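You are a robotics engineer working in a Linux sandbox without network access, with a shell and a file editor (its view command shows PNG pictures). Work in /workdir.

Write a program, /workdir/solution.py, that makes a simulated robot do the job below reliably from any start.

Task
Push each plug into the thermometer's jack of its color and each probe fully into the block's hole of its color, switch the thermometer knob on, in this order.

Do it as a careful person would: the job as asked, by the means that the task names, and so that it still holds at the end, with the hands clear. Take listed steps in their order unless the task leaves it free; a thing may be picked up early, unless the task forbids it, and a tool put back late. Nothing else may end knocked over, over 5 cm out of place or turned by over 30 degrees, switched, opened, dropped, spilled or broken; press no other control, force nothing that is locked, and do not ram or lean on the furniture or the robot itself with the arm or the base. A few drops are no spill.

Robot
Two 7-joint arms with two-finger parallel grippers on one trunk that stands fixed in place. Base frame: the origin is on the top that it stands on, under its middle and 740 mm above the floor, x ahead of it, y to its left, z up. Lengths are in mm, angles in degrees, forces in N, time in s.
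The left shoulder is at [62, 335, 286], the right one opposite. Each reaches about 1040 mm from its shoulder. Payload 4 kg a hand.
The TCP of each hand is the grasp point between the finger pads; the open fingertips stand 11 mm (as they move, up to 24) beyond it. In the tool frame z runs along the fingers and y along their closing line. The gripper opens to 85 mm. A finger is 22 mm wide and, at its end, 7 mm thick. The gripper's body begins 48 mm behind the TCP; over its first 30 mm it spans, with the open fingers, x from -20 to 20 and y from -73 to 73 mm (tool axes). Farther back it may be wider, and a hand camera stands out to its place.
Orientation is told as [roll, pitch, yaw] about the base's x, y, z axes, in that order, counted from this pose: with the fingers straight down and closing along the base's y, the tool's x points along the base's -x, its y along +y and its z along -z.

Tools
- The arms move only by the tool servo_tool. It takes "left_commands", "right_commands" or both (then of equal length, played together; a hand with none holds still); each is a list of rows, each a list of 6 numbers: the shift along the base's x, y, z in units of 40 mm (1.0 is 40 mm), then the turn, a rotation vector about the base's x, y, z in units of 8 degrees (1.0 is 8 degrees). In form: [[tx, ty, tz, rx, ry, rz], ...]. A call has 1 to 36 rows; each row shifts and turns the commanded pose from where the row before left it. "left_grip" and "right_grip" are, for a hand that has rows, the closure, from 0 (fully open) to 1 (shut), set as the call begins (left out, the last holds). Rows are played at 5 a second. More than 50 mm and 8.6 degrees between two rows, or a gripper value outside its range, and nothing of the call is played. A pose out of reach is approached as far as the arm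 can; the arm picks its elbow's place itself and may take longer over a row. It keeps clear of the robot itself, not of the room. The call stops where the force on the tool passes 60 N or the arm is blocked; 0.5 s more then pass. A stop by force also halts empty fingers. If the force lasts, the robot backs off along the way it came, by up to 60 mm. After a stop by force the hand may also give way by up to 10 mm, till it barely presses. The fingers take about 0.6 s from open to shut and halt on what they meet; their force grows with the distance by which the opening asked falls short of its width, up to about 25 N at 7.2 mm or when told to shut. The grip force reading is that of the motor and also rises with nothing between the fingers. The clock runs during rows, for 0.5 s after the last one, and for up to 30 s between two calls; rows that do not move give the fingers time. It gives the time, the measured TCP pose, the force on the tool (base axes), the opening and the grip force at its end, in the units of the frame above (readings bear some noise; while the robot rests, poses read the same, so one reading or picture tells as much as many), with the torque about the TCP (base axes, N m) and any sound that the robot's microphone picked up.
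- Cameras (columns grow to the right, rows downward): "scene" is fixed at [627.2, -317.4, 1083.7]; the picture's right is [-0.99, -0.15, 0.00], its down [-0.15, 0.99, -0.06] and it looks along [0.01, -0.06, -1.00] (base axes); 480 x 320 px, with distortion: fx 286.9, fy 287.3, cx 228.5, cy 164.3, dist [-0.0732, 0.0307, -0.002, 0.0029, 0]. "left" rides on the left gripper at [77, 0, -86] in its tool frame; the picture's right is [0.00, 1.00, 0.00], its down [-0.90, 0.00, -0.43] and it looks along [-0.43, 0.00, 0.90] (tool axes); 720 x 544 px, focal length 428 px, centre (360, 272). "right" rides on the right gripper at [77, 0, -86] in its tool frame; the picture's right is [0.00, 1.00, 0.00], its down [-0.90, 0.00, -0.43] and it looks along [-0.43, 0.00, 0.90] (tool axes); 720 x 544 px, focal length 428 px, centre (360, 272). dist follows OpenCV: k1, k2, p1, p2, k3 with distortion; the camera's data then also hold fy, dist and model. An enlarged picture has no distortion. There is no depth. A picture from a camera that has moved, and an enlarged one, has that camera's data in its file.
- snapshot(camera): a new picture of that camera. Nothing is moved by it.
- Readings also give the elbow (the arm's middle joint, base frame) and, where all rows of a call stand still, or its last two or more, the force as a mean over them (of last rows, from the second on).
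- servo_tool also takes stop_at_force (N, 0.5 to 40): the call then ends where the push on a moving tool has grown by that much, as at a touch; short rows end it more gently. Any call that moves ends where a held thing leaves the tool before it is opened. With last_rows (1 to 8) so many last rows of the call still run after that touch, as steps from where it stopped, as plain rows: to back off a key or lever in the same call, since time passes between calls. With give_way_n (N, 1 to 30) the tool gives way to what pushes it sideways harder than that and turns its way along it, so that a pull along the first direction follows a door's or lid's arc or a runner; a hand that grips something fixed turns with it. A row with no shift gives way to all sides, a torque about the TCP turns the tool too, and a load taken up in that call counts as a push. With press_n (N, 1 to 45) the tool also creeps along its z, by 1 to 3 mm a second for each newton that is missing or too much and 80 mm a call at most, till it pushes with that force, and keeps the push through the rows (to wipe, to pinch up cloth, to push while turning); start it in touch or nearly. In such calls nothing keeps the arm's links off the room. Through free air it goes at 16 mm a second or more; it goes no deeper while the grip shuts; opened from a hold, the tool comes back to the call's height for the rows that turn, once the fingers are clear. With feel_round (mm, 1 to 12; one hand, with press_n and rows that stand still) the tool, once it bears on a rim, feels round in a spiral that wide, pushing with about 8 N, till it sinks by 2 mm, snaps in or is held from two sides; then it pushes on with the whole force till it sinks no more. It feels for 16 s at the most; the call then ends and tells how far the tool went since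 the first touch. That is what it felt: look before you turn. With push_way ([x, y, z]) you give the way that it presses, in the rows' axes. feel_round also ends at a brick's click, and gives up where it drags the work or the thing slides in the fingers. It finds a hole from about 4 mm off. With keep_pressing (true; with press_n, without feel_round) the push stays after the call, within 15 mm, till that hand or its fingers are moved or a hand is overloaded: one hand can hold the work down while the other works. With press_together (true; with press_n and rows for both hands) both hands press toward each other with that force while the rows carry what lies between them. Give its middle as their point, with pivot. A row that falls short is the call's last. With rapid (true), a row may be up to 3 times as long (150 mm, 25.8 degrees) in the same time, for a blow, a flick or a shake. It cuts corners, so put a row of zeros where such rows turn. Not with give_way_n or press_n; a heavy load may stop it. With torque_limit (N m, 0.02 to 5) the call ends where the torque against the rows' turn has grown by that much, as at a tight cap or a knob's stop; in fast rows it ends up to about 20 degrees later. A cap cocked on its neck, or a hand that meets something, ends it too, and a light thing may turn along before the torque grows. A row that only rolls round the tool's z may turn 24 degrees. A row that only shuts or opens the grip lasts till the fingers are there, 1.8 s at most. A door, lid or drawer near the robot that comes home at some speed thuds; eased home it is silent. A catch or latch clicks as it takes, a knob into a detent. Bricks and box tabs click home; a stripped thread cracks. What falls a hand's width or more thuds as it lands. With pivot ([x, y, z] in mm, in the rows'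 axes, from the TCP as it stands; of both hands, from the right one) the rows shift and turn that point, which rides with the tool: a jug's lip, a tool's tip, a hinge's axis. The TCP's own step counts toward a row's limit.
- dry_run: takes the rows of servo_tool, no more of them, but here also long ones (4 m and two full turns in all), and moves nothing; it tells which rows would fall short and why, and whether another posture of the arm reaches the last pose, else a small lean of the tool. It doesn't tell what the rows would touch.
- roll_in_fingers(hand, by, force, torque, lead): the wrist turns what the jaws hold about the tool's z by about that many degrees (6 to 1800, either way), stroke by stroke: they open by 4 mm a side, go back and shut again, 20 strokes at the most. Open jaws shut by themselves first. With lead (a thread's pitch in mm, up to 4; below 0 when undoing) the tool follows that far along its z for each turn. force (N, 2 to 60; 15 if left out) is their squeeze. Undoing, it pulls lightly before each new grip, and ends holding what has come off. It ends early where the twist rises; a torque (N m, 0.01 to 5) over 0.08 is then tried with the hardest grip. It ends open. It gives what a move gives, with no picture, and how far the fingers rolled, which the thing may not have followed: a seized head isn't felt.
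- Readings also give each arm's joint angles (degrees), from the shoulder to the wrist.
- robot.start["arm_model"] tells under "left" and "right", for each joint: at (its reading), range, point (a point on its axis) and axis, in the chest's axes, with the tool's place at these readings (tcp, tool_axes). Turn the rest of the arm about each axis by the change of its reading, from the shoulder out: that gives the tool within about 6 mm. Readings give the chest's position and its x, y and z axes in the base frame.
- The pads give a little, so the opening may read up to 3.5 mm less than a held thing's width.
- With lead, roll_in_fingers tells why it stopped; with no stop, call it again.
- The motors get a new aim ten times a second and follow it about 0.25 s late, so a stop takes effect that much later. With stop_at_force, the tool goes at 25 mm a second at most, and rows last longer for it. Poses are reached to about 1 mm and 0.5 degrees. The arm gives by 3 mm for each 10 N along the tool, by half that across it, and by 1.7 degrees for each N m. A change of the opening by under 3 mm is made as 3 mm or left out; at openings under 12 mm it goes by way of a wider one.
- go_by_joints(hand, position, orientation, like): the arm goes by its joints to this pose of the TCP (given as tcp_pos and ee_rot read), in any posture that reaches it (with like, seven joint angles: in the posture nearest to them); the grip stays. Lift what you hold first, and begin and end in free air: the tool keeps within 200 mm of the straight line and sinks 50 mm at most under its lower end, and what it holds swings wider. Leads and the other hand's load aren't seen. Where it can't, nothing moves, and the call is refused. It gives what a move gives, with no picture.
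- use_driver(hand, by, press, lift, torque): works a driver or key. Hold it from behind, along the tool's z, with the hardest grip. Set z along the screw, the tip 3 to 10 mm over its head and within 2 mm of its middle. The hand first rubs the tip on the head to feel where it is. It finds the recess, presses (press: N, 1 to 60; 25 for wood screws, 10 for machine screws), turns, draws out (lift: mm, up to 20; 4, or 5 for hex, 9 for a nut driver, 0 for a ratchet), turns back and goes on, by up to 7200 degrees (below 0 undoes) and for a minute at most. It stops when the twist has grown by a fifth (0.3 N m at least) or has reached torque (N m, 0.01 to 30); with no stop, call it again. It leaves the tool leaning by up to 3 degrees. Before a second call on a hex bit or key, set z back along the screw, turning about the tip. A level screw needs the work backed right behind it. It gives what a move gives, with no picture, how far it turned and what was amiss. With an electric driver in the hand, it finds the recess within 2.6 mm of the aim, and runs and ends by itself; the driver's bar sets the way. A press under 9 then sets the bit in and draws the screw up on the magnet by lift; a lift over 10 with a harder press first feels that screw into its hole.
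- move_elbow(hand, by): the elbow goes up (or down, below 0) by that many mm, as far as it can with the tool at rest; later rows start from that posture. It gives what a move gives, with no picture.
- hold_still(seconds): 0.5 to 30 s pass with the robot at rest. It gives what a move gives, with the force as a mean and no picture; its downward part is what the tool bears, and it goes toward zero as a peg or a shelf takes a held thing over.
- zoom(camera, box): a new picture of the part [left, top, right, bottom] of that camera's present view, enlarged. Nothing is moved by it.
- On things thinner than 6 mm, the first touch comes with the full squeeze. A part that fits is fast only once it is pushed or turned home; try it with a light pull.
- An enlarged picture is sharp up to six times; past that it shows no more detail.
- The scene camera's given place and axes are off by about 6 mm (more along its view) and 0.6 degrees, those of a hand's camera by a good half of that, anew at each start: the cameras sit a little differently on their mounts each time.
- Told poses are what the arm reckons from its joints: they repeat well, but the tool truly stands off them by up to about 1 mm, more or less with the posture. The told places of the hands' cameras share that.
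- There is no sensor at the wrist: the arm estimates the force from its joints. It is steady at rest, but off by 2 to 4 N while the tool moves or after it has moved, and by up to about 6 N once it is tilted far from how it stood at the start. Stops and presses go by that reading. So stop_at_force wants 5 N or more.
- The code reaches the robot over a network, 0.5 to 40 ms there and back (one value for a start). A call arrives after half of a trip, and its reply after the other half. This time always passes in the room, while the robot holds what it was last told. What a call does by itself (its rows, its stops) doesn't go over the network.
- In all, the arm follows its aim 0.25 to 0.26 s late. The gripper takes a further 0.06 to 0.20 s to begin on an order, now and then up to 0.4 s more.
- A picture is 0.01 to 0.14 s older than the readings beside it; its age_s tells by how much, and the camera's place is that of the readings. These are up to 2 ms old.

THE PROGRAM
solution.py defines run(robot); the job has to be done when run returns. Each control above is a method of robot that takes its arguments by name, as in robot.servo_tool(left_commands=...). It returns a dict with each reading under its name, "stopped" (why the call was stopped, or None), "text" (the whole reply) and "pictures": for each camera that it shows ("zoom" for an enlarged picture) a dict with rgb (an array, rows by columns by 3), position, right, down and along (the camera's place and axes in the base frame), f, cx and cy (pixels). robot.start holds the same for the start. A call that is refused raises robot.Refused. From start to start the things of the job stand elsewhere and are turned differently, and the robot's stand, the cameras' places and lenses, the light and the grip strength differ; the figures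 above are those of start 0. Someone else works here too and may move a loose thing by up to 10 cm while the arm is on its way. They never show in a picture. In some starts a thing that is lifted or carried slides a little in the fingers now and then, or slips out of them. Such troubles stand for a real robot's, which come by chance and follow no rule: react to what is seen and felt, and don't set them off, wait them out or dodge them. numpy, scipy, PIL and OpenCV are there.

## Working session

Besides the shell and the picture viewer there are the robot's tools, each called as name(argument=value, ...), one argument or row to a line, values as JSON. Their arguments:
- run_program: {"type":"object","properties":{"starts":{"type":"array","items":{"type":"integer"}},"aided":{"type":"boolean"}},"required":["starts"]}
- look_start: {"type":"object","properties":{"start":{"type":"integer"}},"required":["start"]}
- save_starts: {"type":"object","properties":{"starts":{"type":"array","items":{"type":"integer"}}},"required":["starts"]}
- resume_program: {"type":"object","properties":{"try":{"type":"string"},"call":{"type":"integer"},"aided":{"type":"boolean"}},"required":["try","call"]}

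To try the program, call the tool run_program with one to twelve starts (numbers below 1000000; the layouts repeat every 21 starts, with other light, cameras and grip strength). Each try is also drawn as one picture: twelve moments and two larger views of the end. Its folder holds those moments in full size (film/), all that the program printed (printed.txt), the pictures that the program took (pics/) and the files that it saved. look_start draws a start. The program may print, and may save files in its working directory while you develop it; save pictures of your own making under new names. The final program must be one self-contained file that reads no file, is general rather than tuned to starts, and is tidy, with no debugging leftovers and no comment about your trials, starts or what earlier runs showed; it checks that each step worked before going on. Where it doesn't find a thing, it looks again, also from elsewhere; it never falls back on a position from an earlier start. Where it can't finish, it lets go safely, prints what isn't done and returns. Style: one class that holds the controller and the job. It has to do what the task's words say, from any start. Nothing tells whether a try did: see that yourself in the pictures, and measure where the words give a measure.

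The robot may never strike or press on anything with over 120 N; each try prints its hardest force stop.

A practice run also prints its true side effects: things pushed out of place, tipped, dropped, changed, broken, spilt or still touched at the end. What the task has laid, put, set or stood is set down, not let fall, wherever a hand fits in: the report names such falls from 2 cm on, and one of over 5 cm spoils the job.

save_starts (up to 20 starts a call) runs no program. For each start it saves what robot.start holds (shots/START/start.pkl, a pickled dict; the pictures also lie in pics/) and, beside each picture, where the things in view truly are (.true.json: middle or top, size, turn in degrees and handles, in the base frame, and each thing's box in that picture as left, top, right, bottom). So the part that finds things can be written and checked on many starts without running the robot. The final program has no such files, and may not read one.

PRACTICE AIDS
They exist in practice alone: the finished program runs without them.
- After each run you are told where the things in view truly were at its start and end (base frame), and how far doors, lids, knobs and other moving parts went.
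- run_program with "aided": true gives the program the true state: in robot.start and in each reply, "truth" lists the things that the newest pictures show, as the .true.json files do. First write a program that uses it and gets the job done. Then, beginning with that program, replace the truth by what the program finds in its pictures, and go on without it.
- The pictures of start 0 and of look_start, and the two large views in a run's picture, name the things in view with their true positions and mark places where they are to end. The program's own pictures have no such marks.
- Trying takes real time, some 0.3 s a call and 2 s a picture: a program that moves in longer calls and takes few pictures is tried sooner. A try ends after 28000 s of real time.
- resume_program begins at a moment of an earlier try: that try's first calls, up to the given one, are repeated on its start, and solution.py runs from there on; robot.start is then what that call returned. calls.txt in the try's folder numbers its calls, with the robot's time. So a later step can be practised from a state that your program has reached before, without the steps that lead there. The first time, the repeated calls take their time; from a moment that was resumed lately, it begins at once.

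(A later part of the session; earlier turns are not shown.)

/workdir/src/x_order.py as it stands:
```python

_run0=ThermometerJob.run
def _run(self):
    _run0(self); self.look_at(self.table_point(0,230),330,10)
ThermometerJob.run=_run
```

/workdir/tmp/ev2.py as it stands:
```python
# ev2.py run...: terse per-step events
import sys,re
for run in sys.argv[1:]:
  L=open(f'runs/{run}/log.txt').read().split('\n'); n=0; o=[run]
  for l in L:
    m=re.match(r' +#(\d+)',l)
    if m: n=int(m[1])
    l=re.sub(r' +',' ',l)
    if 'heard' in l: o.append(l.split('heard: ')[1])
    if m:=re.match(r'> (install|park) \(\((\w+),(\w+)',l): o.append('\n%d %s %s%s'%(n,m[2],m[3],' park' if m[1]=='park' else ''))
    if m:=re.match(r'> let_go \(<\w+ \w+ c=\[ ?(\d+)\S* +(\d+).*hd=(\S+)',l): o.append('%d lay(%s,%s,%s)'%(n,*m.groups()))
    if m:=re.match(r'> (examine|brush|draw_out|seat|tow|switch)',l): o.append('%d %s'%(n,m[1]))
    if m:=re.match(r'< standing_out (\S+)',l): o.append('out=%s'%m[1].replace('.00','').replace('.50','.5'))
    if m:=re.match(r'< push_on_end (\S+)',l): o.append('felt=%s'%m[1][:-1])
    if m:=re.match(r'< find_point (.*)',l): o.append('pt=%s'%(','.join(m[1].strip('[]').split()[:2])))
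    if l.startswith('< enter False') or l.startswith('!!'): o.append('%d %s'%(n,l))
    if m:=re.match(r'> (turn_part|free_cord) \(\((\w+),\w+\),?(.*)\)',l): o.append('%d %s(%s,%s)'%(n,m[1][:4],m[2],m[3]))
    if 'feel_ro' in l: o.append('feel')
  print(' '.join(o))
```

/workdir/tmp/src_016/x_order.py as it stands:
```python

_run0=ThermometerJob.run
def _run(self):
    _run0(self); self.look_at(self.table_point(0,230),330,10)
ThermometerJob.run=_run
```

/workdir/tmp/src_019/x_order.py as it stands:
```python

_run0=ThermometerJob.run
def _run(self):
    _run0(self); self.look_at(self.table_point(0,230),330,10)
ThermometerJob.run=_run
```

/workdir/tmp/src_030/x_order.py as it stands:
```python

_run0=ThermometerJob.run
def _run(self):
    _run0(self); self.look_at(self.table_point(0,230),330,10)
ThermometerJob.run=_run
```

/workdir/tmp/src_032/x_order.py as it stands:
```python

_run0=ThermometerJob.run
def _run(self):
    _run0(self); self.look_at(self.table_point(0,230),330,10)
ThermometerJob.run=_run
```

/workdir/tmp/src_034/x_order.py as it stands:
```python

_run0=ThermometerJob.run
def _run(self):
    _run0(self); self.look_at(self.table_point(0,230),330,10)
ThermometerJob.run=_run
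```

```bash
cd /workdir; export PYTHONPATH=$PYTHONPATH:tmp; cut -c1-150 runs/035_start6/log.txt | sed 's/ q \[[^]]*\]//' | grep -v "command=3 grip" | awk '/grip_again/{f=1} f' | head -130; python3 tmp/pv.py 035_start6 0.55 3 $(grep snapshot runs/035_start6/log.txt | sed 's/ *#//; s/ .*//' | tail -9)
```

```text
> grip_again (<red probe c=[-0.3 -0.3 23.9] hd=45 sl=-33>)
    #38 t=1044 servo command=14 [605.7 226.  216.4] F [0.9 0.4 0.7] w 85.1 
    #39 snapshot right
    #41 t=1048 servo command=10 [604.6 220.1 150. ] F [ 1.3 -0.4 -1. ] w 27.7 
    #42 t=1050 servo command=4 [605.1 258.2 116.3] F [ 1.8 -0.5 -0.7] w 27.7 
    #43 t=1052 servo command=4 grip=1.0 [605.1 258.3 116.2] F [ 1.6 -0.8 -0.8] w 13.7 
< grip_again True
> draw_out ([ 1.6 -0.8 -0.7])
    #44 t=1053 servo command=6 press_n=4 push_wa=[0, 0, -1] [605.  258.2 116.2] F [ 1.  -1.9  4. ] w 13.7 
    #45 t=1060 servo command=32 [604.5 258.3 116.4] F [ 1.2  0.1 -0.4] w 13.7 
    #46 t=1067 servo command=32 [604.8 258.2 121.1] F [ 0.4 -1.3 -3.5] w 13.7 
    #47 t=1074 servo command=32 [604.7 258.1 124. ] F [ 1.1 -0.4 -4. ] w 13.7 
    #48 t=1081 servo command=32 [605.1 258.3 126.6] F [ 1.1 -1.5 -1.3] w 13.7 
    #49 t=1088 servo command=32 [604.6 258.2 128.6] F [ 0.2 -0.2 -4. ] w 13.7 
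    #50 t=1095 servo command=32 [605.2 258.3 131.3] F [ 0.6 -1.  -2.1] w 13.7 
    #51 t=1102 servo command=32 [605.6 258.2 133.6] F [ 2.2 -1.1 -4.2] w 13.7 
    #52 t=1109 servo command=32 [604.3 258.2 136.5] F [ 0.6 -0.1 -4.3] w 13.7 
    #53 t=1116 servo command=32 [605.4 257.7 138. ] F [-0.7 -0.1 -3.1] w 13.3 
    #54 t=1123 servo command=32 [604.7 258.8 141. ] F [ 1.3 -0.6 -3.8] w 13.3 
    #55 t=1130 servo command=32 [605.2 257.9 143.5] F [ 0.4 -0.2 -4.5] w 13.3 
    #56 t=1137 servo command=32 [605.1 258.9 145.3] F [ 0.1 -0.8 -4.3] w 13.3 
    #57 t=1144 servo command=32 [604.9 257.7 148.8] F [-0.1 -0.7  1.5] w 13.3 
    #58 t=1151 servo command=32 [605.7 258.1 150.5] F [ 0.6 -1.8 -0.2] w 13.3 
    #59 t=1158 servo command=32 [604.4 258.1 152.8] F [-0.4  0.1 -2.2] w 13.3 
    #60 t=1165 servo command=32 [605.2 258.4 156. ] F [-0.1 -0.4  0.2] w 13.3  heard: pop
    #61 t=1172 servo command=32 [605.5 258.9 157.7] F [0.5 0.1 0. ] w 13.3 
    #62 t=1180 servo command=32 [604.5 257.5 159.4] F [ 1.1 -0.6 -1. ] w 13.3 
    #63 t=1186 servo command=32 [605.1 258.4 162.8] F [ 1.3 -1.6 -1.7] w 13.3 
    #64 t=1188 servo command=2 [605.6 258.9 171.3] F [ 0.9 -0.4 -1. ] w 13.3 
    #65 t=1188 servo command=2 [605.6 258.8 178.7] F [ 1.4 -1.  -2.1] w 13.3 
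    #66 t=1189 servo command=2 [606.1 258.4 187.3] F [ 3.3 -0.3 -1.6] w 13.3 
    #67 t=1191 servo command=7 [606.  258.4 210.4] F [2.1 0.3 0. ] w 13.3 
< draw_out True
> seat ()
    #68 t=1194 servo command=10 [602.7 112.6 239.1] F [ 2.1 -1.4 -0.7] w 13.3 
    #69 snapshot right
< arch_side -1
    #70 t=1196 servo command=8 [702.8 149.4 238.2] F [ 1.9 -1.1 -0.8] w 13.3 
    #71 snapshot right
    #72 t=1199 servo command=11 [625.4 266.4 206.7] F [ 2.2  0.2 -0.3] w 13.3 
    #73 snapshot right
< find_hole None
< fit_held <red probe c=[612.6 284.6 192.8] hd=15 sl=89 m=20.48>
  truth [613.1 283.5 162. ] hd 117.0 tilt 1 err [-0.9  0.9  0.8]
< cord_near None
    #74 t=1201 servo command=1 [612.5 259.8 195.8] F [ 1.5 -1.1 -1.9] w 13.3 
    #75 t=1204 servo command=22 stop_at=6 [612.8 259.7 184.6] F [ 1.9 -0.4 -1.4] w 13.3 stopped in row 13 (right hand)
    #76 t=1205 servo command=1 [612.8 259.6 189.7] F [ 1.8 -1.  -1.9] w 13.3 
  touched err [11.8  6.7 17.1]
    #77 t=1206 servo command=2 [612.6 260.9 188. ] F [ 2.1 -1.1 -0.4] w 13.3 
    #78 zoom right
  held <red probe c=[599.8 279.2 173.2] hd=142 sl=90>
< find_point [0.2 0.1 0. ]
< find_hole [604.7 281.2  80. ]
    #79 t=1207 servo command=2 [618.  263.8 188.8] F [ 1.8 -1.6 -0.4] w 13.3 
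    #80 t=1210 servo command=11 stop_at=6 [617.8 264.  175.5] F [ 1.7 -0.6 -0.3] w 13.3 
< enter True
    #81 t=1213 servo command=14 stop_at=12 [618.  263.6 143.5] F [ 2.5 -1.6 -5.8] w 13.3 stopped in row 11 (right hand
    #82 t=1214 servo command=6 press_n=14.1 push_wa=[0, 0, -1] [617.  265.3 130.2] F [-0.1 -1.7  5.3] w 13.3 
    #83 t=1216 servo command=6 press_n=14.1 push_wa=[0, 0, -1] [616.8 265.4 116. ] F [ 0.4 -1.1  4.7] w 13.3  heard: s
    #84 t=1218 servo command=6 press_n=14.1 push_wa=[0, 0, -1] [617.  265.2 114.6] F [-0.5 -2.8 12.9] w 13.3 
    #85 t=1220 servo command=6 press_n=4 push_wa=[0, 0, -1] [617.  265.4 114.7] F [ 0.1 -1.4  5.6] w 13.3 
    #87 t=1222 servo command=1 [617.1 264.4 119.7] F [ 1.5 -0.6 -1.3] w 27.4 
    #88 t=1223 servo command=3 [638.3 234.  145.9] F [ 2.5 -0.2 -0.6] w 27.4 
> push_on_end ((red,probe),10)
    #90 t=1227 servo command=9 [611.4 220.9 156.5] F [ 2.8 -0.8 -1.5] w 27.4 
    #91 snapshot right
< standing_out 0.50
    #93 t=1232 servo command=14 [605.  231.9 216.5] F [0.4 0.1 0.2] w 84.7 
    #94 snapshot right
< find_hole None
    #96 t=1237 servo command=13 [611.2 221.8 156.9] F [ 1.6 -0.5 -0.9] w 27.4 
    #97 snapshot right
< standing_out -1.00
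    #98 t=1238 servo command=1 grip=0.88 [609.  232.4 141.8] F [ 2.6 -2.1 -1.6] w 9.9 
    #99 t=1240 servo command=3 [606.2 266.8 142.3] F [ 2.7 -2.  -1.9] w 9.9 
    #100 t=1241 servo command=6 stop_at=6 [606.3 266.4 134.5] F [ 2.4 -1.7  0.7] w 9.9 stopped in row 5 (right hand): 
    #101 t=1244 servo command=12 press_n=10 push_wa=[0, 0, -1] [606.3 266.5 134. ] F [ 2.3 -2.8  9.5] w 9.9 
    #102 t=1246 servo command=6 press_n=4 push_wa=[0, 0, -1] [606.3 266.6 134.3] F [ 2.5 -2.1  5.1] w 9.9 
    #103 t=1247 servo command=1 [606.1 266.5 137.2] F [ 2.3 -1.6 -1.5] w 9.9 
    #104 t=1248 servo command=3 [610.3 222.5 155.4] F [ 4.4 -0.4 -1. ] w 9.9 
< push_on_end 0.21
> check_row (probe)
    #107 t=1253 servo command=10 [687.7 156.8 163.8] F [ 1.8  0.5 -1.2] w 84.7 
    #108 snapshot right
< standing_out 0.00
< standing_out -1.00
< standing_out 1.50
< standing_out 0.50
> check_row (plug)
    #110 t=1257 servo command=10 [644.   62.2 118.2] F [ 1.7 -0.4 -0.4] w 85.1 
    #111 snapshot right
< standing_out -1.00
< standing_out 0.00
< standing_out 0.00
< standing_out 0.50
< standing_out 1.00
```

View /workdir/tmp/a.png

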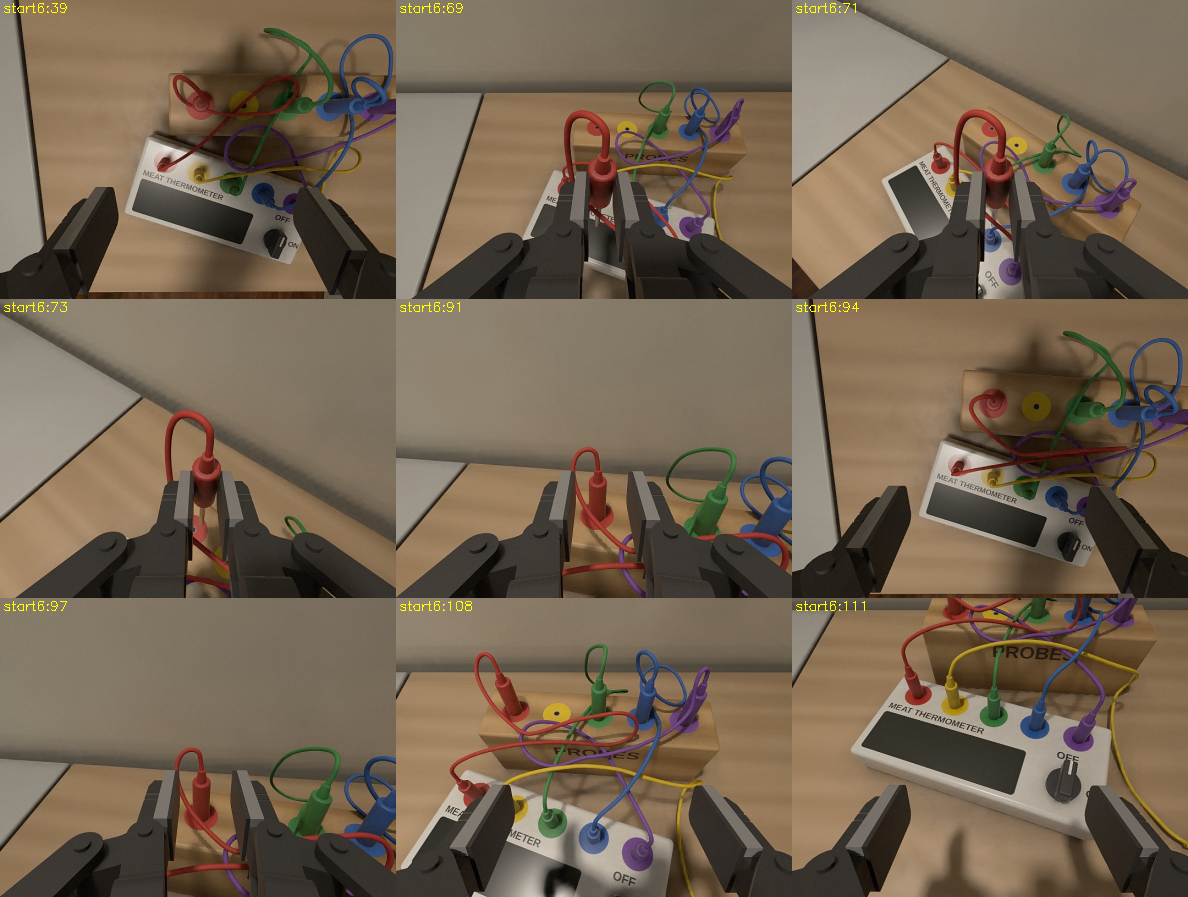

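```bash
cd /workdir && ./build.sh x_order.py && cp -r src tmp/src_036
```

```text
1702 ../solution.py
```

run_program(
  starts=[53,55,60,62,44,47,50,56,57,59,61,52],
  aided=true,
)

```text
start 53: the program ran to its end; ended at 1192 s after 691 calls; force stops 0; side effects: none; picture: runs/036_start53/film.png
truly, at the start (base frame, mm): red lead middle [898.0, -468.0, 2.0]; red plug middle [823.0, -570.0, 6.0], turned -46.0 degrees; red probe middle [768.0, -562.0, 7.0], turned -46.0 degrees; yellow lead middle [830.0, -417.0, 2.0]; yellow plug middle [755.0, -519.0, 6.0], turned -46.0 degrees; yellow probe middle [700.0, -512.0, 7.0], turned -46.0 degrees; green lead middle [464.0, -102.0, 2.0]; green plug middle [441.0, -227.0, 6.0], turned -20.0 degrees; blue lead middle [937.0, -586.0, 2.0]; blue plug middle [861.0, -687.0, 6.0], turned -47.0 degrees; blue probe middle [806.0, -679.0, 7.0], turned -47.0 degrees; purple lead middle [610.0, -157.0, 2.0]; purple plug middle [535.0, -259.0, 6.0], turned -45.0 degrees; purple probe middle [481.0, -253.0, 7.0], turned -45.0 degrees; thermometer knob middle [644.0, -476.0, 43.0], turned to 0.0 degrees (shut 0.0, open 90.0); meat thermometer middle [603.0, -406.0, 17.0], turned -43.0 degrees
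truly, at the end (base frame, mm): red lead middle [655.0, -299.0, 115.0]; red plug middle [567.0, -323.0, 46.0], turned -138.0 degrees; red probe middle [609.0, -267.0, 71.0], turned -164.0 degrees; yellow lead middle [591.0, -271.0, 86.0]; yellow plug middle [596.0, -353.0, 46.0], turned -137.0 degrees; yellow probe middle [645.0, -288.0, 70.0], turned 0.0 degrees; green lead middle [680.0, -292.0, 82.0]; green plug middle [625.0, -383.0, 46.0], turned -51.0 degrees; green probe middle [681.0, -310.0, 70.0], turned -128.0 degrees; blue lead middle [723.0, -391.0, 89.0]; blue plug middle [655.0, -413.0, 46.0], turned -60.0 degrees; blue probe middle [717.0, -331.0, 70.0], turned 65.0 degrees; purple lead middle [683.0, -351.0, 97.0]; purple plug middle [684.0, -443.0, 46.0], turned -40.0 degrees; purple probe middle [753.0, -353.0, 70.0], turned -38.0 degrees; thermometer knob middle [643.0, -475.0, 43.0], turned to 90.0 degrees (shut 0.0, open 90.0)
truly, parts that move: thermometer knob turns from 0 (shut) to 90 (open) degrees: 0 at the start, 0 to 90 on the way, 90 at the end
All plugs and probes are in, and the knob is on.
real 1270 s

start 55: the program ran to its end; ended at 1243 s after 707 calls; force stops 0; side effects: none; picture: runs/036_start55/film.png
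truly, at the start (base frame, mm): red lead middle [908.0, -465.0, 2.0]; red plug middle [829.0, -564.0, 6.0], turned -48.0 degrees; red probe middle [775.0, -554.0, 7.0], turned -48.0 degrees; yellow lead middle [820.0, -379.0, 2.0]; yellow plug middle [768.0, -494.0, 6.0], turned -34.0 degrees; yellow probe middle [713.0, -499.0, 7.0], turned -34.0 degrees; green lead middle [580.0, -35.0, 1.0]; green plug middle [536.0, -136.0, 6.0], turned -19.0 degrees; green probe middle [484.0, -155.0, 7.0], turned -18.0 degrees; blue lead middle [950.0, -539.0, 2.0]; blue plug middle [873.0, -640.0, 6.0], turned -47.0 degrees; blue probe middle [819.0, -632.0, 7.0], turned -47.0 degrees; purple lead middle [576.0, -163.0, 2.0]; purple plug middle [512.0, -272.0, 6.0], turned -40.0 degrees; purple probe middle [457.0, -271.0, 7.0], turned -40.0 degrees; thermometer knob middle [654.0, -453.0, 43.0], turned to 0.0 degrees (shut 0.0, open 90.0)
truly, at the end (base frame, mm): red lead middle [623.0, -305.0, 105.0]; red plug middle [580.0, -294.0, 46.0], turned -41.0 degrees; red probe middle [653.0, -223.0, 70.0], turned 170.0 degrees; yellow lead middle [598.0, -271.0, 64.0]; yellow plug middle [607.0, -325.0, 46.0], turned -44.0 degrees; yellow probe middle [676.0, -258.0, 70.0], turned 173.0 degrees; green lead middle [724.0, -326.0, 114.0]; green plug middle [634.0, -357.0, 46.0], turned -39.0 degrees; green probe middle [699.0, -293.0, 70.0], turned 126.0 degrees; blue lead middle [715.0, -391.0, 96.0]; blue plug middle [662.0, -389.0, 46.0], turned -74.0 degrees; blue probe middle [722.0, -329.0, 70.0], turned -155.0 degrees; purple lead middle [714.0, -320.0, 102.0]; purple plug middle [689.0, -421.0, 46.0], turned -40.0 degrees; purple probe middle [745.0, -364.0, 70.0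], turned -92.0 degrees; thermometer knob middle [646.0, -450.0, 43.0], turned to 89.9 degrees (shut 0.0, open 90.0)
truly, parts that move: thermometer knob turns from 0 (shut) to 90 (open) degrees: 0 at the start, 0 to 90 on the way, 89.9 at the end
All plugs and probes are in, and the knob is on.
real 1410 s

start 60: the program ran to its end; ended at 1234 s after 706 calls; force stops 0; side effects: none; picture: runs/036_start60/film.png
truly, at the start (base frame, mm): red lead middle [877.0, -465.0, 2.0]; red plug middle [808.0, -572.0, 6.0], turned -43.0 degrees; red probe middle [753.0, -567.0, 7.0], turned -43.0 degrees; yellow lead middle [813.0, -426.0, 2.0]; yellow plug middle [739.0, -529.0, 6.0], turned -45.0 degrees; yellow probe middle [685.0, -523.0, 7.0], turned -45.0 degrees; green lead middle [583.0, -51.0, 2.0]; green plug middle [516.0, -145.0, 6.0], turned -42.0 degrees; green probe middle [461.0, -141.0, 7.0], turned -42.0 degrees; blue lead middle [953.0, -488.0, 2.0]; blue plug middle [925.0, -612.0, 6.0], turned -23.0 degrees; blue probe middle [872.0, -626.0, 7.0], turned -23.0 degrees; purple lead middle [553.0, -203.0, 2.0]; purple plug middle [461.0, -292.0, 6.0], turned -62.0 degrees; purple probe middle [411.0, -271.0, 7.0], turned -62.0 degrees; thermometer knob middle [629.0, -479.0, 43.0], turned to 0.0 degrees (shut 0.0, open 90.0)
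truly, at the end (base frame, mm): red lead middle [654.0, -336.0, 115.0]; red plug middle [568.0, -323.0, 46.0], turned -139.0 degrees; red probe middle [640.0, -237.0, 70.0], turned -147.0 degrees; yellow lead middle [586.0, -283.0, 71.0]; yellow plug middle [594.0, -355.0, 46.0], turned -104.0 degrees; yellow probe middle [666.0, -269.0, 70.0], turned 34.0 degrees; green lead middle [660.0, -324.0, 64.0]; green plug middle [621.0, -388.0, 46.0], turned -60.0 degrees; green probe middle [692.0, -302.0, 70.0], turned 177.0 degrees; blue lead middle [640.0, -334.0, 112.0]; blue plug middle [648.0, -420.0, 46.0], turned -84.0 degrees; blue probe middle [718.0, -335.0, 70.0], turned 46.0 degrees; purple lead middle [696.0, -386.0, 58.0]; purple plug middle [674.0, -453.0, 46.0], turned 147.0 degrees; purple probe middle [744.0, -369.0, 70.0], turned 5.0 degrees; thermometer knob middle [630.0, -481.0, 43.0], turned to 90.0 degrees (shut 0.0, open 90.0)
truly, parts that move: thermometer knob turns from 0 (shut) to 90 (open) degrees: 0 at the start, 0 to 90 on the way, 90 at the end
All plugs and probes are in, and the knob is on.
real 1297 s

start 62: the program ran to its end; ended at 1969 s after 1113 calls; force stops 1, the hardest at 60 N; side effects: none; picture: runs/036_start62/film.png
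truly, at the start (base frame, mm): red lead middle [874.0, -494.0, 2.0]; red plug middle [797.0, -593.0, 6.0], turned -48.0 degrees; red probe middle [742.0, -584.0, 7.0], turned -48.0 degrees; yellow lead middle [840.0, -342.0, 2.0]; yellow plug middle [814.0, -466.0, 6.0], turned -21.0 degrees; yellow probe middle [762.0, -482.0, 7.0], turned -21.0 degrees; green lead middle [494.0, -97.0, 2.0]; green plug middle [440.0, -211.0, 6.0], turned -35.0 degrees; green probe middle [385.0, -215.0, 7.0], turned -35.0 degrees; blue lead middle [941.0, -606.0, 2.0]; blue plug middle [850.0, -693.0, 6.0], turned -56.0 degrees; blue probe middle [797.0, -676.0, 7.0], turned -56.0 degrees; purple lead middle [555.0, -149.0, 2.0]; purple plug middle [511.0, -268.0, 6.0], turned -30.0 degrees; purple probe middle [457.0, -276.0, 7.0], turned -30.0 degrees; thermometer knob middle [658.0, -456.0, 43.0], turned to 0.0 degrees (shut 0.0, open 90.0)
truly, at the end (base frame, mm): red lead middle [610.0, -353.0, 113.0]; red plug middle [550.0, -344.0, 46.0], turned -147.0 degrees; red probe middle [627.0, -256.0, 70.0], turned -62.0 degrees; yellow lead middle [639.0, -379.0, 103.0]; yellow plug middle [585.0, -368.0, 46.0], turned -61.0 degrees; yellow probe middle [664.0, -276.0, 70.0], turned -68.0 degrees; green lead middle [698.0, -302.0, 95.0]; green plug middle [619.0, -392.0, 46.0], turned -40.0 degrees; green probe middle [701.0, -295.0, 90.0], turned -125.0 degrees; blue lead middle [644.0, -338.0, 111.0]; blue plug middle [654.0, -415.0, 46.0], turned -52.0 degrees; blue probe middle [738.0, -315.0, 70.0], turned 144.0 degrees; purple lead middle [746.0, -343.0, 97.0]; purple plug middle [688.0, -439.0, 46.0], turned -39.0 degrees; purple probe middle [775.0, -337.0, 71.0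], turned 121.0 degrees; thermometer knob middle [654.0, -479.0, 43.0], turned to 0.0 degrees (shut 0.0, open 90.0)
truly, parts that move: thermometer knob turns from 0 (shut) to 90 (open) degrees: 0 at the start, 0 to 0 on the way, 0 at the end
Setback in install red plug - the hand does not get where it is sent
Setback in install green probe - it slipped from the fingers
Setback in install green probe - there is no way to grip it
Setback in install green probe - it no longer lies where it was seen
Setback in install green probe - it is not to be seen
Setback in install green probe - it no longer lies where it was seen
Setback in install green probe - there is no way to grip it
Giving up: not every probe could be seated.
Not done: the green probe is not fully in; the knob is not on.
real 2383 s

start 44: the program ran to its end; ended at 1238 s after 720 calls; force stops 0; side effects: none; picture: runs/036_start44/film.png
truly, at the start (base frame, mm): red lead middle [869.0, -426.0, 3.0]; red plug middle [835.0, -551.0, 6.0], turned -27.0 degrees; red probe middle [782.0, -558.0, 7.0], turned -31.0 degrees; yellow lead middle [825.0, -437.0, 3.0]; yellow plug middle [739.0, -530.0, 6.0], turned -42.0 degrees; yellow probe middle [686.0, -516.0, 7.0], turned -49.0 degrees; green lead middle [530.0, -63.0, 2.0]; green plug middle [483.0, -181.0, 6.0], turned -31.0 degrees; green probe middle [429.0, -188.0, 7.0], turned -31.0 degrees; blue lead middle [944.0, -547.0, 2.0]; blue plug middle [881.0, -656.0, 6.0], turned -40.0 degrees; blue probe middle [825.0, -654.0, 7.0], turned -40.0 degrees; purple lead middle [561.0, -220.0, 2.0]; purple plug middle [474.0, -316.0, 6.0], turned -63.0 degrees; purple probe middle [425.0, -294.0, 7.0], turned -63.0 degrees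; thermometer knob middle [663.0, -445.0, 43.0], turned to 0.0 degrees (shut 0.0, open 90.0)
truly, at the end (base frame, mm): red lead middle [646.0, -302.0, 101.0]; red plug middle [591.0, -287.0, 46.0], turned -147.0 degrees; red probe middle [642.0, -218.0, 70.0], turned 71.0 degrees; yellow lead middle [598.0, -241.0, 76.0]; yellow plug middle [620.0, -318.0, 46.0], turned -60.0 degrees; yellow probe middle [669.0, -249.0, 70.0], turned -173.0 degrees; green lead middle [716.0, -272.0, 80.0]; green plug middle [649.0, -349.0, 46.0], turned -37.0 degrees; green probe middle [696.0, -281.0, 73.0], turned -159.0 degrees; blue lead middle [756.0, -387.0, 99.0]; blue plug middle [678.0, -379.0, 46.0], turned -63.0 degrees; blue probe middle [724.0, -313.0, 70.0], turned 124.0 degrees; purple lead middle [703.0, -338.0, 95.0]; purple plug middle [707.0, -410.0, 46.0], turned -150.0 degrees; purple probe middle [751.0, -345.0, 70.0], turned 6.0 degrees; thermometer knob middle [665.0, -441.0, 43.0], turned to 90.0 degrees (shut 0.0, open 90.0)
truly, parts that move: thermometer knob turns from 0 (shut) to 90 (open) degrees: 0 at the start, 0 to 90 on the way, 90 at the end
All plugs and probes are in, and the knob is on.
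real 1371 s

start 47: the program ran to its end; ended at 3115 s after 1668 calls; force stops 0; side effects: none; picture: runs/036_start47/film.png
truly, at the start (base frame, mm): red lead middle [870.0, -482.0, 3.0]; red plug middle [799.0, -586.0, 6.0], turned -44.0 degrees; red probe middle [743.0, -581.0, 7.0], turned -44.0 degrees; yellow lead middle [819.0, -419.0, 2.0]; yellow plug middle [751.0, -526.0, 6.0], turned -41.0 degrees; yellow probe middle [697.0, -524.0, 7.0], turned -41.0 degrees; green lead middle [551.0, -45.0, 2.0]; green plug middle [509.0, -164.0, 6.0], turned -29.0 degrees; green probe middle [454.0, -173.0, 7.0], turned -29.0 degrees; blue lead middle [943.0, -489.0, 3.0]; blue plug middle [934.0, -615.0, 6.0], turned -12.0 degrees; blue probe middle [883.0, -639.0, 7.0], turned -17.0 degrees; purple lead middle [641.0, -117.0, 2.0]; purple plug middle [575.0, -218.0, 6.0], turned -43.0 degrees; purple probe middle [521.0, -213.0, 7.0], turned -43.0 degrees; thermometer knob middle [656.0, -459.0, 43.0], turned to 0.0 degrees (shut 0.0, open 90.0)
truly, at the end (base frame, mm): red lead middle [483.0, -458.0, 36.0]; red plug middle [450.0, -387.0, 46.0], turned -161.0 degrees; red probe middle [681.0, -477.0, 11.0], turned 72.0 degrees; yellow lead middle [616.0, -322.0, 30.0]; yellow plug middle [492.0, -380.0, 46.0], turned -125.0 degrees; yellow probe middle [679.0, -477.0, 7.0], turned 163.0 degrees; green lead middle [577.0, -293.0, 41.0]; green plug middle [533.0, -373.0, 46.0], turned -53.0 degrees; green probe middle [450.0, -149.0, 7.0], turned 45.0 degrees; blue lead middle [617.0, -454.0, 34.0]; blue plug middle [575.0, -366.0, 46.0], turned 158.0 degrees; blue probe middle [774.0, -570.0, 7.0], turned -117.0 degrees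; purple lead middle [604.0, -317.0, 48.0]; purple plug middle [616.0, -359.0, 48.0], turned -115.0 degrees; purple probe middle [473.0, -246.0, 7.0], turned -107.0 degrees; thermometer knob middle [619.0, -412.0, 43.0], turned to 0.0 degrees (shut 0.0, open 90.0)
truly, parts that move: thermometer knob turns from 0 (shut) to 90 (open) degrees: 0 at the start, 0 to 0 on the way, 0 at the end
Setback in install purple plug - it does not go home
Setback in install purple plug - it slipped from the fingers
Setback in install green plug - it does not go home
Setback in install yellow plug - it does not go home
Setback in install red plug - it does not go home
Setback in install blue plug - the hand cannot come to its socket
Setback in install blue plug - the hand does not get where it is sent
Setback in install purple plug - it is not to be seen
Setback in install purple plug - it is not to be seen
Setback in install purple plug - it is not to be seen
Setback in install purple plug - it is not to be seen
Giving up: not every plug could be seated.
Not done: the red plug is not fully in; the yellow plug is not fully in; the green plug is not fully in; the purple plug is not fully in; the red probe is not fully in; the yellow probe is not fully in; the green probe is not fully in; the blue probe is not fully in; the purple probe is not fully in; the knob is not on.
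real 3814 s

start 50: the program ran to its end; ended at 2792 s after 1574 calls; force stops 0; side effects: none; picture: runs/036_start50/film.png
truly, at the start (base frame, mm): red lead middle [881.0, -444.0, 2.0]; red plug middle [823.0, -556.0, 6.0], turned -35.0 degrees; red probe middle [768.0, -559.0, 7.0], turned -35.0 degrees; yellow lead middle [813.0, -426.0, 2.0]; yellow plug middle [739.0, -529.0, 6.0], turned -45.0 degrees; yellow probe middle [685.0, -523.0, 7.0], turned -45.0 degrees; green lead middle [503.0, -115.0, 2.0]; green plug middle [436.0, -222.0, 6.0], turned -42.0 degrees; green probe middle [381.0, -218.0, 7.0], turned -42.0 degrees; blue lead middle [954.0, -449.0, 2.0]; blue plug middle [940.0, -575.0, 6.0], turned -16.0 degrees; blue probe middle [889.0, -596.0, 7.0], turned -16.0 degrees; purple lead middle [561.0, -198.0, 2.0]; purple plug middle [494.0, -306.0, 6.0], turned -41.0 degrees; purple probe middle [440.0, -303.0, 7.0], turned -41.0 degrees; thermometer knob middle [654.0, -453.0, 43.0], turned to 0.0 degrees (shut 0.0, open 90.0)
truly, at the end (base frame, mm): red lead middle [600.0, -417.0, 40.0]; red plug middle [471.0, -455.0, 46.0], turned 142.0 degrees; red probe middle [745.0, -557.0, 7.0], turned -146.0 degrees; yellow lead middle [565.0, -365.0, 36.0]; yellow plug middle [511.0, -467.0, 46.0], turned 126.0 degrees; yellow probe middle [706.0, -431.0, 7.0], turned -158.0 degrees; green lead middle [505.0, -385.0, 51.0]; green plug middle [551.0, -479.0, 53.0], turned -3.0 degrees; green probe middle [384.0, -208.0, 7.0], turned -133.0 degrees; blue lead middle [614.0, -412.0, 30.0]; blue plug middle [591.0, -492.0, 46.0], turned -153.0 degrees; blue probe middle [435.0, -340.0, 6.0], turned -79.0 degrees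; purple lead middle [602.0, -374.0, 22.0]; purple plug middle [631.0, -505.0, 46.0], turned -79.0 degrees; purple probe middle [405.0, -299.0, 7.0], turned -94.0 degrees; thermometer knob middle [610.0, -553.0, 43.0], turned to 0.0 degrees (shut 0.0, open 90.0)
truly, parts that move: thermometer knob turns from 0 (shut) to 90 (open) degrees: 0 at the start, 0 to 0 on the way, 0 at the end
Setback in install purple plug - it does not go home
Setback in install green plug - it slipped from the fingers
Setback in install green plug - it is not to be seen
Setback in install yellow plug - it does not go home
Setback in install red plug - it does not go home
Setback in install blue plug - it does not go home
Setback in install blue plug - the hand does not get where it is sent
Setback in install green plug - it no longer lies where it was seen
Setback in install green plug - it no longer lies where it was seen
Setback in install green plug - it no longer lies where it was seen
Setback in install green plug - it no longer lies where it was seen
Giving up: not every plug could be seated.
Not done: the green plug is not fully in; the purple plug is not fully in; the red probe is not fully in; the yellow probe is not fully in; the green probe is not fully in; the blue probe is not fully in; the purple probe is not fully in; the knob is not on.
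real 3385 s

start 56: the program ran to its end; ended at 1275 s after 764 calls; force stops 1, the hardest at 60 N; side effects: none; picture: runs/036_start56/film.png
truly, at the start (base frame, mm): red lead middle [937.0, -425.0, 2.0]; red plug middle [874.0, -534.0, 6.0], turned -41.0 degrees; red probe middle [819.0, -531.0, 7.0], turned -41.0 degrees; yellow lead middle [816.0, -499.0, 2.0]; yellow plug middle [734.0, -599.0, 6.0], turned -69.0 degrees; yellow probe middle [686.0, -571.0, 7.0], turned -69.0 degrees; green lead middle [556.0, -89.0, 2.0]; green plug middle [482.0, -191.0, 6.0], turned -46.0 degrees; green probe middle [427.0, -184.0, 7.0], turned -46.0 degrees; blue lead middle [932.0, -526.0, 2.0]; blue plug middle [858.0, -628.0, 6.0], turned -46.0 degrees; blue probe middle [803.0, -621.0, 7.0], turned -46.0 degrees; purple lead middle [634.0, -128.0, 2.0]; purple plug middle [567.0, -236.0, 6.0], turned -45.0 degrees; purple probe middle [513.0, -230.0, 7.0], turned -45.0 degrees; thermometer knob middle [651.0, -460.0, 43.0], turned to 0.0 degrees (shut 0.0, open 90.0)
truly, at the end (base frame, mm): red lead middle [604.0, -270.0, 83.0]; red plug middle [524.0, -181.0, 46.0], turned -69.0 degrees; red probe middle [661.0, -237.0, 70.0], turned -128.0 degrees; yellow lead middle [592.0, -284.0, 95.0]; yellow plug middle [538.0, -221.0, 46.0], turned -92.0 degrees; yellow probe middle [688.0, -270.0, 70.0], turned 83.0 degrees; green lead middle [644.0, -258.0, 94.0]; green plug middle [553.0, -260.0, 46.0], turned -83.0 degrees; green probe middle [714.0, -302.0, 70.0], turned -101.0 degrees; blue lead middle [669.0, -365.0, 66.0]; blue plug middle [567.0, -300.0, 46.0], turned -80.0 degrees; blue probe middle [741.0, -335.0, 70.0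], turned -93.0 degrees; purple lead middle [661.0, -332.0, 91.0]; purple plug middle [581.0, -340.0, 46.0], turned 112.0 degrees; purple probe middle [768.0, -367.0, 70.0], turned 173.0 degrees; thermometer knob middle [530.0, -351.0, 43.0], turned to 90.0 degrees (shut 0.0, open 90.0)
truly, parts that move: thermometer knob turns from 0 (shut) to 90 (open) degrees: 0 at the start, 0 to 90 on the way, 90 at the end
Setback in install purple probe - the fingers did not close on it alone
Setback in install purple probe - the fingers did not close on it alone
All plugs and probes are in, and the knob is on.
real 1464 s

start 57: the program ran to its end; ended at 2121 s after 1150 calls; force stops 0; side effects: none; picture: runs/036_start57/film.png
truly, at the start (base frame, mm): red lead middle [933.0, -429.0, 3.0]; red plug middle [870.0, -540.0, 6.0], turned -39.0 degrees; red probe middle [816.0, -539.0, 7.0], turned -41.0 degrees; yellow lead middle [866.0, -421.0, 3.0]; yellow plug middle [782.0, -514.0, 6.0], turned -41.0 degrees; yellow probe middle [728.0, -503.0, 7.0], turned -53.0 degrees; green lead middle [467.0, -90.0, 2.0]; green plug middle [444.0, -215.0, 6.0], turned -20.0 degrees; green probe middle [392.0, -232.0, 7.0], turned -20.0 degrees; blue lead middle [969.0, -522.0, 2.0]; blue plug middle [918.0, -638.0, 6.0], turned -34.0 degrees; blue probe middle [863.0, -642.0, 7.0], turned -34.0 degrees; purple lead middle [581.0, -147.0, 2.0]; purple plug middle [522.0, -259.0, 6.0], turned -37.0 degrees; purple probe middle [467.0, -260.0, 7.0], turned -37.0 degrees; thermometer knob middle [658.0, -453.0, 43.0], turned to 0.0 degrees (shut 0.0, open 90.0)
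truly, at the end (base frame, mm): red lead middle [664.0, -295.0, 123.0]; red plug middle [560.0, -315.0, 46.0], turned -29.0 degrees; red probe middle [643.0, -296.0, 86.0], turned 138.0 degrees; yellow lead middle [595.0, -285.0, 77.0]; yellow plug middle [593.0, -341.0, 46.0], turned -70.0 degrees; yellow probe middle [674.0, -324.0, 70.0], turned -159.0 degrees; green lead middle [709.0, -317.0, 79.0]; green plug middle [626.0, -366.0, 46.0], turned -42.0 degrees; green probe middle [705.0, -353.0, 70.0], turned -142.0 degrees; blue lead middle [743.0, -426.0, 99.0]; blue plug middle [660.0, -392.0, 46.0], turned 24.0 degrees; blue probe middle [736.0, -381.0, 71.0], turned -156.0 degrees; purple lead middle [739.0, -341.0, 92.0]; purple plug middle [693.0, -418.0, 46.0], turned -36.0 degrees; purple probe middle [767.0, -409.0, 70.0], turned -14.0 degrees; thermometer knob middle [656.0, -455.0, 43.0], turned to 0.0 degrees (shut 0.0, open 90.0)
truly, parts that move: thermometer knob turns from 0 (shut) to 90 (open) degrees: 0 at the start, 0 to 0 on the way, 0 at the end
Setback in install red probe - it slipped from the fingers
Setback in install red probe - there is no way to grip it
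Setback in install red probe - it no longer lies where it was seen
Setback in install red probe - it no longer lies where it was seen
Setback in install red probe - it no longer lies where it was seen
Setback in install red probe - it no longer lies where it was seen
Giving up: not every probe could be seated.
Not done: the red probe is not fully in; the knob is not on.
real 2444 s

start 59: the program ran to its end; ended at 1158 s after 670 calls; force stops 0; side effects: none; picture: runs/036_start59/film.png
truly, at the start (base frame, mm): red lead middle [913.0, -429.0, 2.0]; red plug middle [853.0, -541.0, 6.0], turned -38.0 degrees; red probe middle [797.0, -540.0, 7.0], turned -38.0 degrees; yellow lead middle [823.0, -376.0, 2.0]; yellow plug middle [773.0, -493.0, 6.0], turned -33.0 degrees; yellow probe middle [718.0, -498.0, 7.0], turned -33.0 degrees; green lead middle [592.0, -64.0, 2.0]; green plug middle [519.0, -162.0, 6.0], turned -60.0 degrees; green probe middle [469.0, -142.0, 7.0], turned -60.0 degrees; blue lead middle [939.0, -499.0, 2.0]; blue plug middle [907.0, -621.0, 6.0], turned -24.0 degrees; blue probe middle [853.0, -634.0, 7.0], turned -24.0 degrees; purple lead middle [535.0, -186.0, 3.0]; purple plug middle [469.0, -285.0, 6.0], turned -30.0 degrees; purple probe middle [415.0, -293.0, 7.0], turned -30.0 degrees; thermometer knob middle [663.0, -443.0, 43.0], turned to 0.0 degrees (shut 0.0, open 90.0)
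truly, at the end (base frame, mm): red lead middle [659.0, -286.0, 90.0]; red plug middle [599.0, -288.0, 46.0], turned -127.0 degrees; red probe middle [659.0, -216.0, 70.0], turned -91.0 degrees; yellow lead middle [708.0, -334.0, 97.0]; yellow plug middle [625.0, -322.0, 46.0], turned -75.0 degrees; yellow probe middle [685.0, -249.0, 70.0], turned 161.0 degrees; green lead middle [723.0, -270.0, 85.0]; green plug middle [651.0, -355.0, 46.0], turned -58.0 degrees; green probe middle [712.0, -282.0, 70.0], turned -79.0 degrees; blue lead middle [766.0, -387.0, 92.0]; blue plug middle [677.0, -388.0, 46.0], turned -137.0 degrees; blue probe middle [738.0, -314.0, 70.0], turned -172.0 degrees; purple lead middle [699.0, -335.0, 76.0]; purple plug middle [702.0, -421.0, 46.0], turned -37.0 degrees; purple probe middle [764.0, -347.0, 70.0], turned -37.0 degrees; thermometer knob middle [658.0, -448.0, 43.0], turned to 90.0 degrees (shut 0.0, open 90.0)
truly, parts that move: thermometer knob turns from 0 (shut) to 90 (open) degrees: 0 at the start, 0 to 90 on the way, 90 at the end
All plugs and probes are in, and the knob is on.
real 1263 s

start 61: the program ran to its end; ended at 1751 s after 1053 calls; force stops 0; side effects: none; picture: runs/036_start61/film.png
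truly, at the start (base frame, mm): red lead middle [884.0, -483.0, 2.0]; red plug middle [814.0, -588.0, 6.0], turned -46.0 degrees; red probe middle [758.0, -581.0, 7.0], turned -46.0 degrees; yellow lead middle [797.0, -418.0, 2.0]; yellow plug middle [750.0, -530.0, 6.0], turned -21.0 degrees; yellow probe middle [699.0, -547.0, 7.0], turned -21.0 degrees; green lead middle [593.0, -69.0, 3.0]; green plug middle [522.0, -155.0, 6.0], turned -26.0 degrees; green probe middle [464.0, -160.0, 7.0], turned -32.0 degrees; blue lead middle [921.0, -533.0, 2.0]; blue plug middle [865.0, -646.0, 6.0], turned -36.0 degrees; blue probe middle [810.0, -649.0, 7.0], turned -36.0 degrees; purple lead middle [548.0, -132.0, 2.0]; purple plug middle [510.0, -253.0, 6.0], turned -27.0 degrees; purple probe middle [456.0, -263.0, 7.0], turned -27.0 degrees; thermometer knob middle [636.0, -467.0, 43.0], turned to 0.0 degrees (shut 0.0, open 90.0)
truly, at the end (base frame, mm): red lead middle [623.0, -354.0, 100.0]; red plug middle [548.0, -345.0, 46.0], turned -78.0 degrees; red probe middle [644.0, -251.0, 70.0], turned 144.0 degrees; yellow lead middle [674.0, -324.0, 102.0]; yellow plug middle [579.0, -373.0, 46.0], turned -168.0 degrees; yellow probe middle [675.0, -279.0, 70.0], turned -119.0 degrees; green lead middle [713.0, -343.0, 105.0]; green plug middle [610.0, -402.0, 46.0], turned -52.0 degrees; green probe middle [706.0, -308.0, 71.0], turned 104.0 degrees; blue lead middle [537.0, -492.0, -14.0]; blue plug middle [641.0, -431.0, 46.0], turned -29.0 degrees; blue probe middle [497.0, -507.0, -244.0], turned -1.0 degrees; purple lead middle [706.0, -356.0, 102.0]; purple plug middle [672.0, -459.0, 46.0], turned -39.0 degrees; purple probe middle [768.0, -365.0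, 70.0], turned -43.0 degrees; thermometer knob middle [632.0, -493.0, 43.0], turned to 0.0 degrees (shut 0.0, open 90.0)
truly, parts that move: thermometer knob turns from 0 (shut) to 90 (open) degrees: 0 at the start, 0 to 0 on the way, 0 at the end
Setback in install green plug - the fingers did not close on it alone
Setback in install green plug - the fingers did not close on it alone
Setback in install blue probe - it is not to be seen
Setback in install blue probe - it is not to be seen
Setback in install blue probe - it is not to be seen
Setback in install blue probe - it is not to be seen
Setback in install blue probe - it is not to be seen
Setback in install blue probe - it is not to be seen
Giving up: not every probe could be seated.
Not done: the blue probe is not fully in; the knob is not on.
real 1848 s

start 52: the program ran to its end; ended at 1395 s after 865 calls; force stops 0; side effects: none; picture: runs/036_start52/film.png
truly, at the start (base frame, mm): red lead middle [841.0, -501.0, 2.0]; red plug middle [776.0, -610.0, 6.0], turned -41.0 degrees; red probe middle [721.0, -607.0, 7.0], turned -41.0 degrees; yellow lead middle [821.0, -390.0, 2.0]; yellow probe middle [712.0, -507.0, 7.0], turned -35.0 degrees; green lead middle [525.0, -117.0, 2.0]; green plug middle [454.0, -221.0, 6.0], turned -44.0 degrees; green probe middle [399.0, -216.0, 7.0], turned -44.0 degrees; blue lead middle [964.0, -551.0, 2.0]; blue probe middle [827.0, -636.0, 7.0], turned -50.0 degrees; purple lead middle [542.0, -191.0, 2.0]; purple plug middle [481.0, -302.0, 6.0], turned -38.0 degrees; purple probe middle [427.0, -303.0, 7.0], turned -38.0 degrees; thermometer knob middle [652.0, -444.0, 43.0], turned to 0.0 degrees (shut 0.0, open 90.0)
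truly, at the end (base frame, mm): red lead middle [652.0, -279.0, 95.0]; red plug middle [564.0, -267.0, 46.0], turned -57.0 degrees; red probe middle [653.0, -213.0, 70.0], turned 135.0 degrees; yellow lead middle [616.0, -206.0, 82.0]; yellow plug middle [597.0, -294.0, 46.0], turned -66.0 degrees; yellow probe middle [678.0, -247.0, 70.0], turned 151.0 degrees; green lead middle [727.0, -284.0, 84.0]; green plug middle [630.0, -320.0, 46.0], turned -44.0 degrees; green probe middle [703.0, -280.0, 70.0], turned -140.0 degrees; blue lead middle [677.0, -302.0, 130.0]; blue plug middle [663.0, -346.0, 47.0], turned -52.0 degrees; blue probe middle [728.0, -314.0, 70.0], turned 108.0 degrees; purple lead middle [700.0, -316.0, 91.0]; purple plug middle [695.0, -372.0, 46.0], turned 146.0 degrees; purple probe middle [753.0, -348.0, 70.0], turned -14.0 degrees; thermometer knob middle [658.0, -409.0, 43.0], turned to 89.9 degrees (shut 0.0, open 90.0)
truly, parts that move: thermometer knob turns from 0 (shut) to 90 (open) degrees: 0 at the start, 0 to 90 on the way, 89.9 at the end
Setback in park blue probe - the hand does not get where it is sent
Not done: the yellow probe is not fully in.
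real 1741 s
```

```bash
cd /workdir; export PYTHONPATH=$PYTHONPATH:tmp; sed -i 's/(turn_part|free_cord)/(turn_part)/; s/examine|brush|draw_out|seat|tow|switch/examine|brush|draw_out|seat|tow|switch|grip_again|check_row/' tmp/ev2.py; sed -i "s/    if 'feel_ro'/    if m:=re.match(r'< arch_side (.*)',l): o.append('arch'+m[1])\n    if 'limit at 60' in l: o.append('%d FORCE'%n)\n    if 'feel_ro'/" tmp/ev2.py; python3 tmp/ev2.py 036_start47 | head -4 | cut -c1-700; python3 tmp/ev2.py 036_start50 | head -3| cut -c1-700; grep -h -E "^mount|calibrate" runs/036_*/log.txt | cut -c1-150
```

```text
036_start47 
15 purple plug 31 lay(547,81,120) 44 seat feel snap out=None out=None felt=4.0 out=1 felt=4.2 90 grip_again 98 draw_out pop snap out=1.5 felt=4.6 out=1 felt=4.4 147 grip_again 154 draw_out pop 160 !! seat it does not go home 161 lay(497,71,135) 
164 purple plug 178 seat feel snap out=None out=None felt=5.0 out=None out=None felt=5.0 229 grip_again 236 draw_out pop snap out=None out=None felt=4.6 out=2.5 felt=5.0 291 grip_again 298 draw_out pop 300 !! draw_out it slipped from the fingers 
300 green plug 314 seat snap out=2 felt=3.0 out=0.5 out=1 felt=3.0 359 grip_again 366 draw_out pop snap out=0 out=2 felt=3.2 out=0.5 felt=3.1 418 grip_again 425 draw_out pop 431 !! seat it does not go home 432 lay(536,81,120) 
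036_start50 
15 purple plug 29 lay(724,53,135) 42 seat snap out=0 felt=9.6 out=-1 felt=5.1 81 grip_again 88 draw_out pop snap out=0.5 felt=5.2 out=-0.5 felt=5.2 137 grip_again 145 draw_out pop 151 !! seat it does not go home 152 lay(783,53,165) 
155 purple plug 170 seat snap out=1 felt=7.6 out=0 felt=4.4 208 grip_again 215 draw_out pop snap out=-1 felt=7.6 out=-0.5 felt=6.2 262 grip_again 269 draw_out pop 285 brush snap out=0.5 felt=6.9 out=0 felt=2.4 
< calibrate ([ 0.  -2.4  2.8  0.3  0.2 -0.1],0.14)
mount [ 0.  -2.4  2.8  0.3  0.2 -0.1] (<rack plug [704.2 204.7  34. ] 1.5>,<rack probe [691.4 292.9  80. ] -5.3>) -45.04351456122622
< calibrate ([ 1.6 -0.3  0.6 -0.3  0.  -0.1],0.53)
mount [ 1.6 -0.3  0.6 -0.3  0.  -0.1] (<rack plug [705.2 188.2  34. ] 3.8>,<rack probe [708.4 302.6  80. ] 0.3>) -44.70414108917801
< calibrate ([ 3.4  1.1  3.5 -0.2 -0.1 -0.2],0.19)
mount [ 3.4  1.1  3.5 -0.2 -0.1 -0.2] (<rack plug [704.9 195.1  34. ] -0.1>,<rack probe [688.4 314.5  80. ] -2.6>) -45.08883039297918
< calibrate ([ 5.1 -0.8  4.8 -0.2  0.  -0. ],0.13)
mount [ 5.1 -0.8  4.8 -0.2  0.  -0. ] (<rack plug [695.3 195.1  34. ] 2.6>,<rack probe [698.8 304.8  80. ] 4.7>) -44.88542823108292
< calibrate ([-2.2  1.3  0.4 -0.1  0.1  0.1],0.19)
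mount [-2.2  1.3  0.4 -0.1  0.1  0.1] (<rack plug [711.8 168.6  34. ] 2.0>,<rack probe [696.9 282.2  80. ] 2.1>) -44.474573242142434
< calibrate ([-2.7  0.1  5.6 -0.  -0.2 -0. ],0.14)
mount [-2.7  0.1  5.6 -0.  -0.2 -0. ] (<rack plug [706.6 194.2  34. ] 0.2>,<rack probe [702.4 287.6  80. ] -12.2>) -44.847976095316405
< calibrate ([-1.6  5.   0.2 -0.2 -0.2 -0.1],0.16)
mount [-1.6  5.   0.2 -0.2 -0.2 -0.1] (<rack plug [709.7 191.   34. ] -1.8>,<rack probe [719.1 291.9  80. ] -5.7>) -44.827071577207285
< calibrate ([-1.3  4.4  3.1 -0.   0.  -0.1],0.11)
mount [-1.3  4.4  3.1 -0.   0.  -0.1] (<rack plug [700.2 184.   34. ] 9.4>,<rack probe [722.2 284.1  80. ] -4.8>) -44.64770829367003
< calibrate ([-1.4  0.8  4.1  0.2  0.1 -0. ],0.12)
mount [-1.4  0.8  4.1  0.2  0.1 -0. ] (<rack plug [707.8 212.2  34. ] -3.9>,<rack probe [702.5 306.4  80. ] -4.6>) -44.858022341417666
< calibrate ([-1.   3.6  4.4 -0.   0.  -0.1],0.17)
mount [-1.   3.6  4.4 -0.   0.  -0.1] (<rack plug [707.9 160.2  34. ] -2.4>,<rack probe [703.3 277.5  80. ] -7.8>) -44.895042196747866
< calibrate ([ 3.1  1.7  3.2 -0.4  0.1  0.1],0.12)
mount [ 3.1  1.7  3.2 -0.4  0.1  0.1] (<rack plug [713.  184.8  34. ] -10.3>,<rack probe [718.  281.2  80. ] 2.1>) -45.29169485442977
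< calibrate ([ 0.1 -1.6  1.2 -0.1 -0.1 -0. ],0.11)
mount [ 0.1 -1.6  1.2 -0.1 -0.1 -0. ] (<rack plug [707.9 191.9  34. ] 2.2>,<rack probe [709.4 289.5  80. ] -4.5>) -44.83845354578966
```

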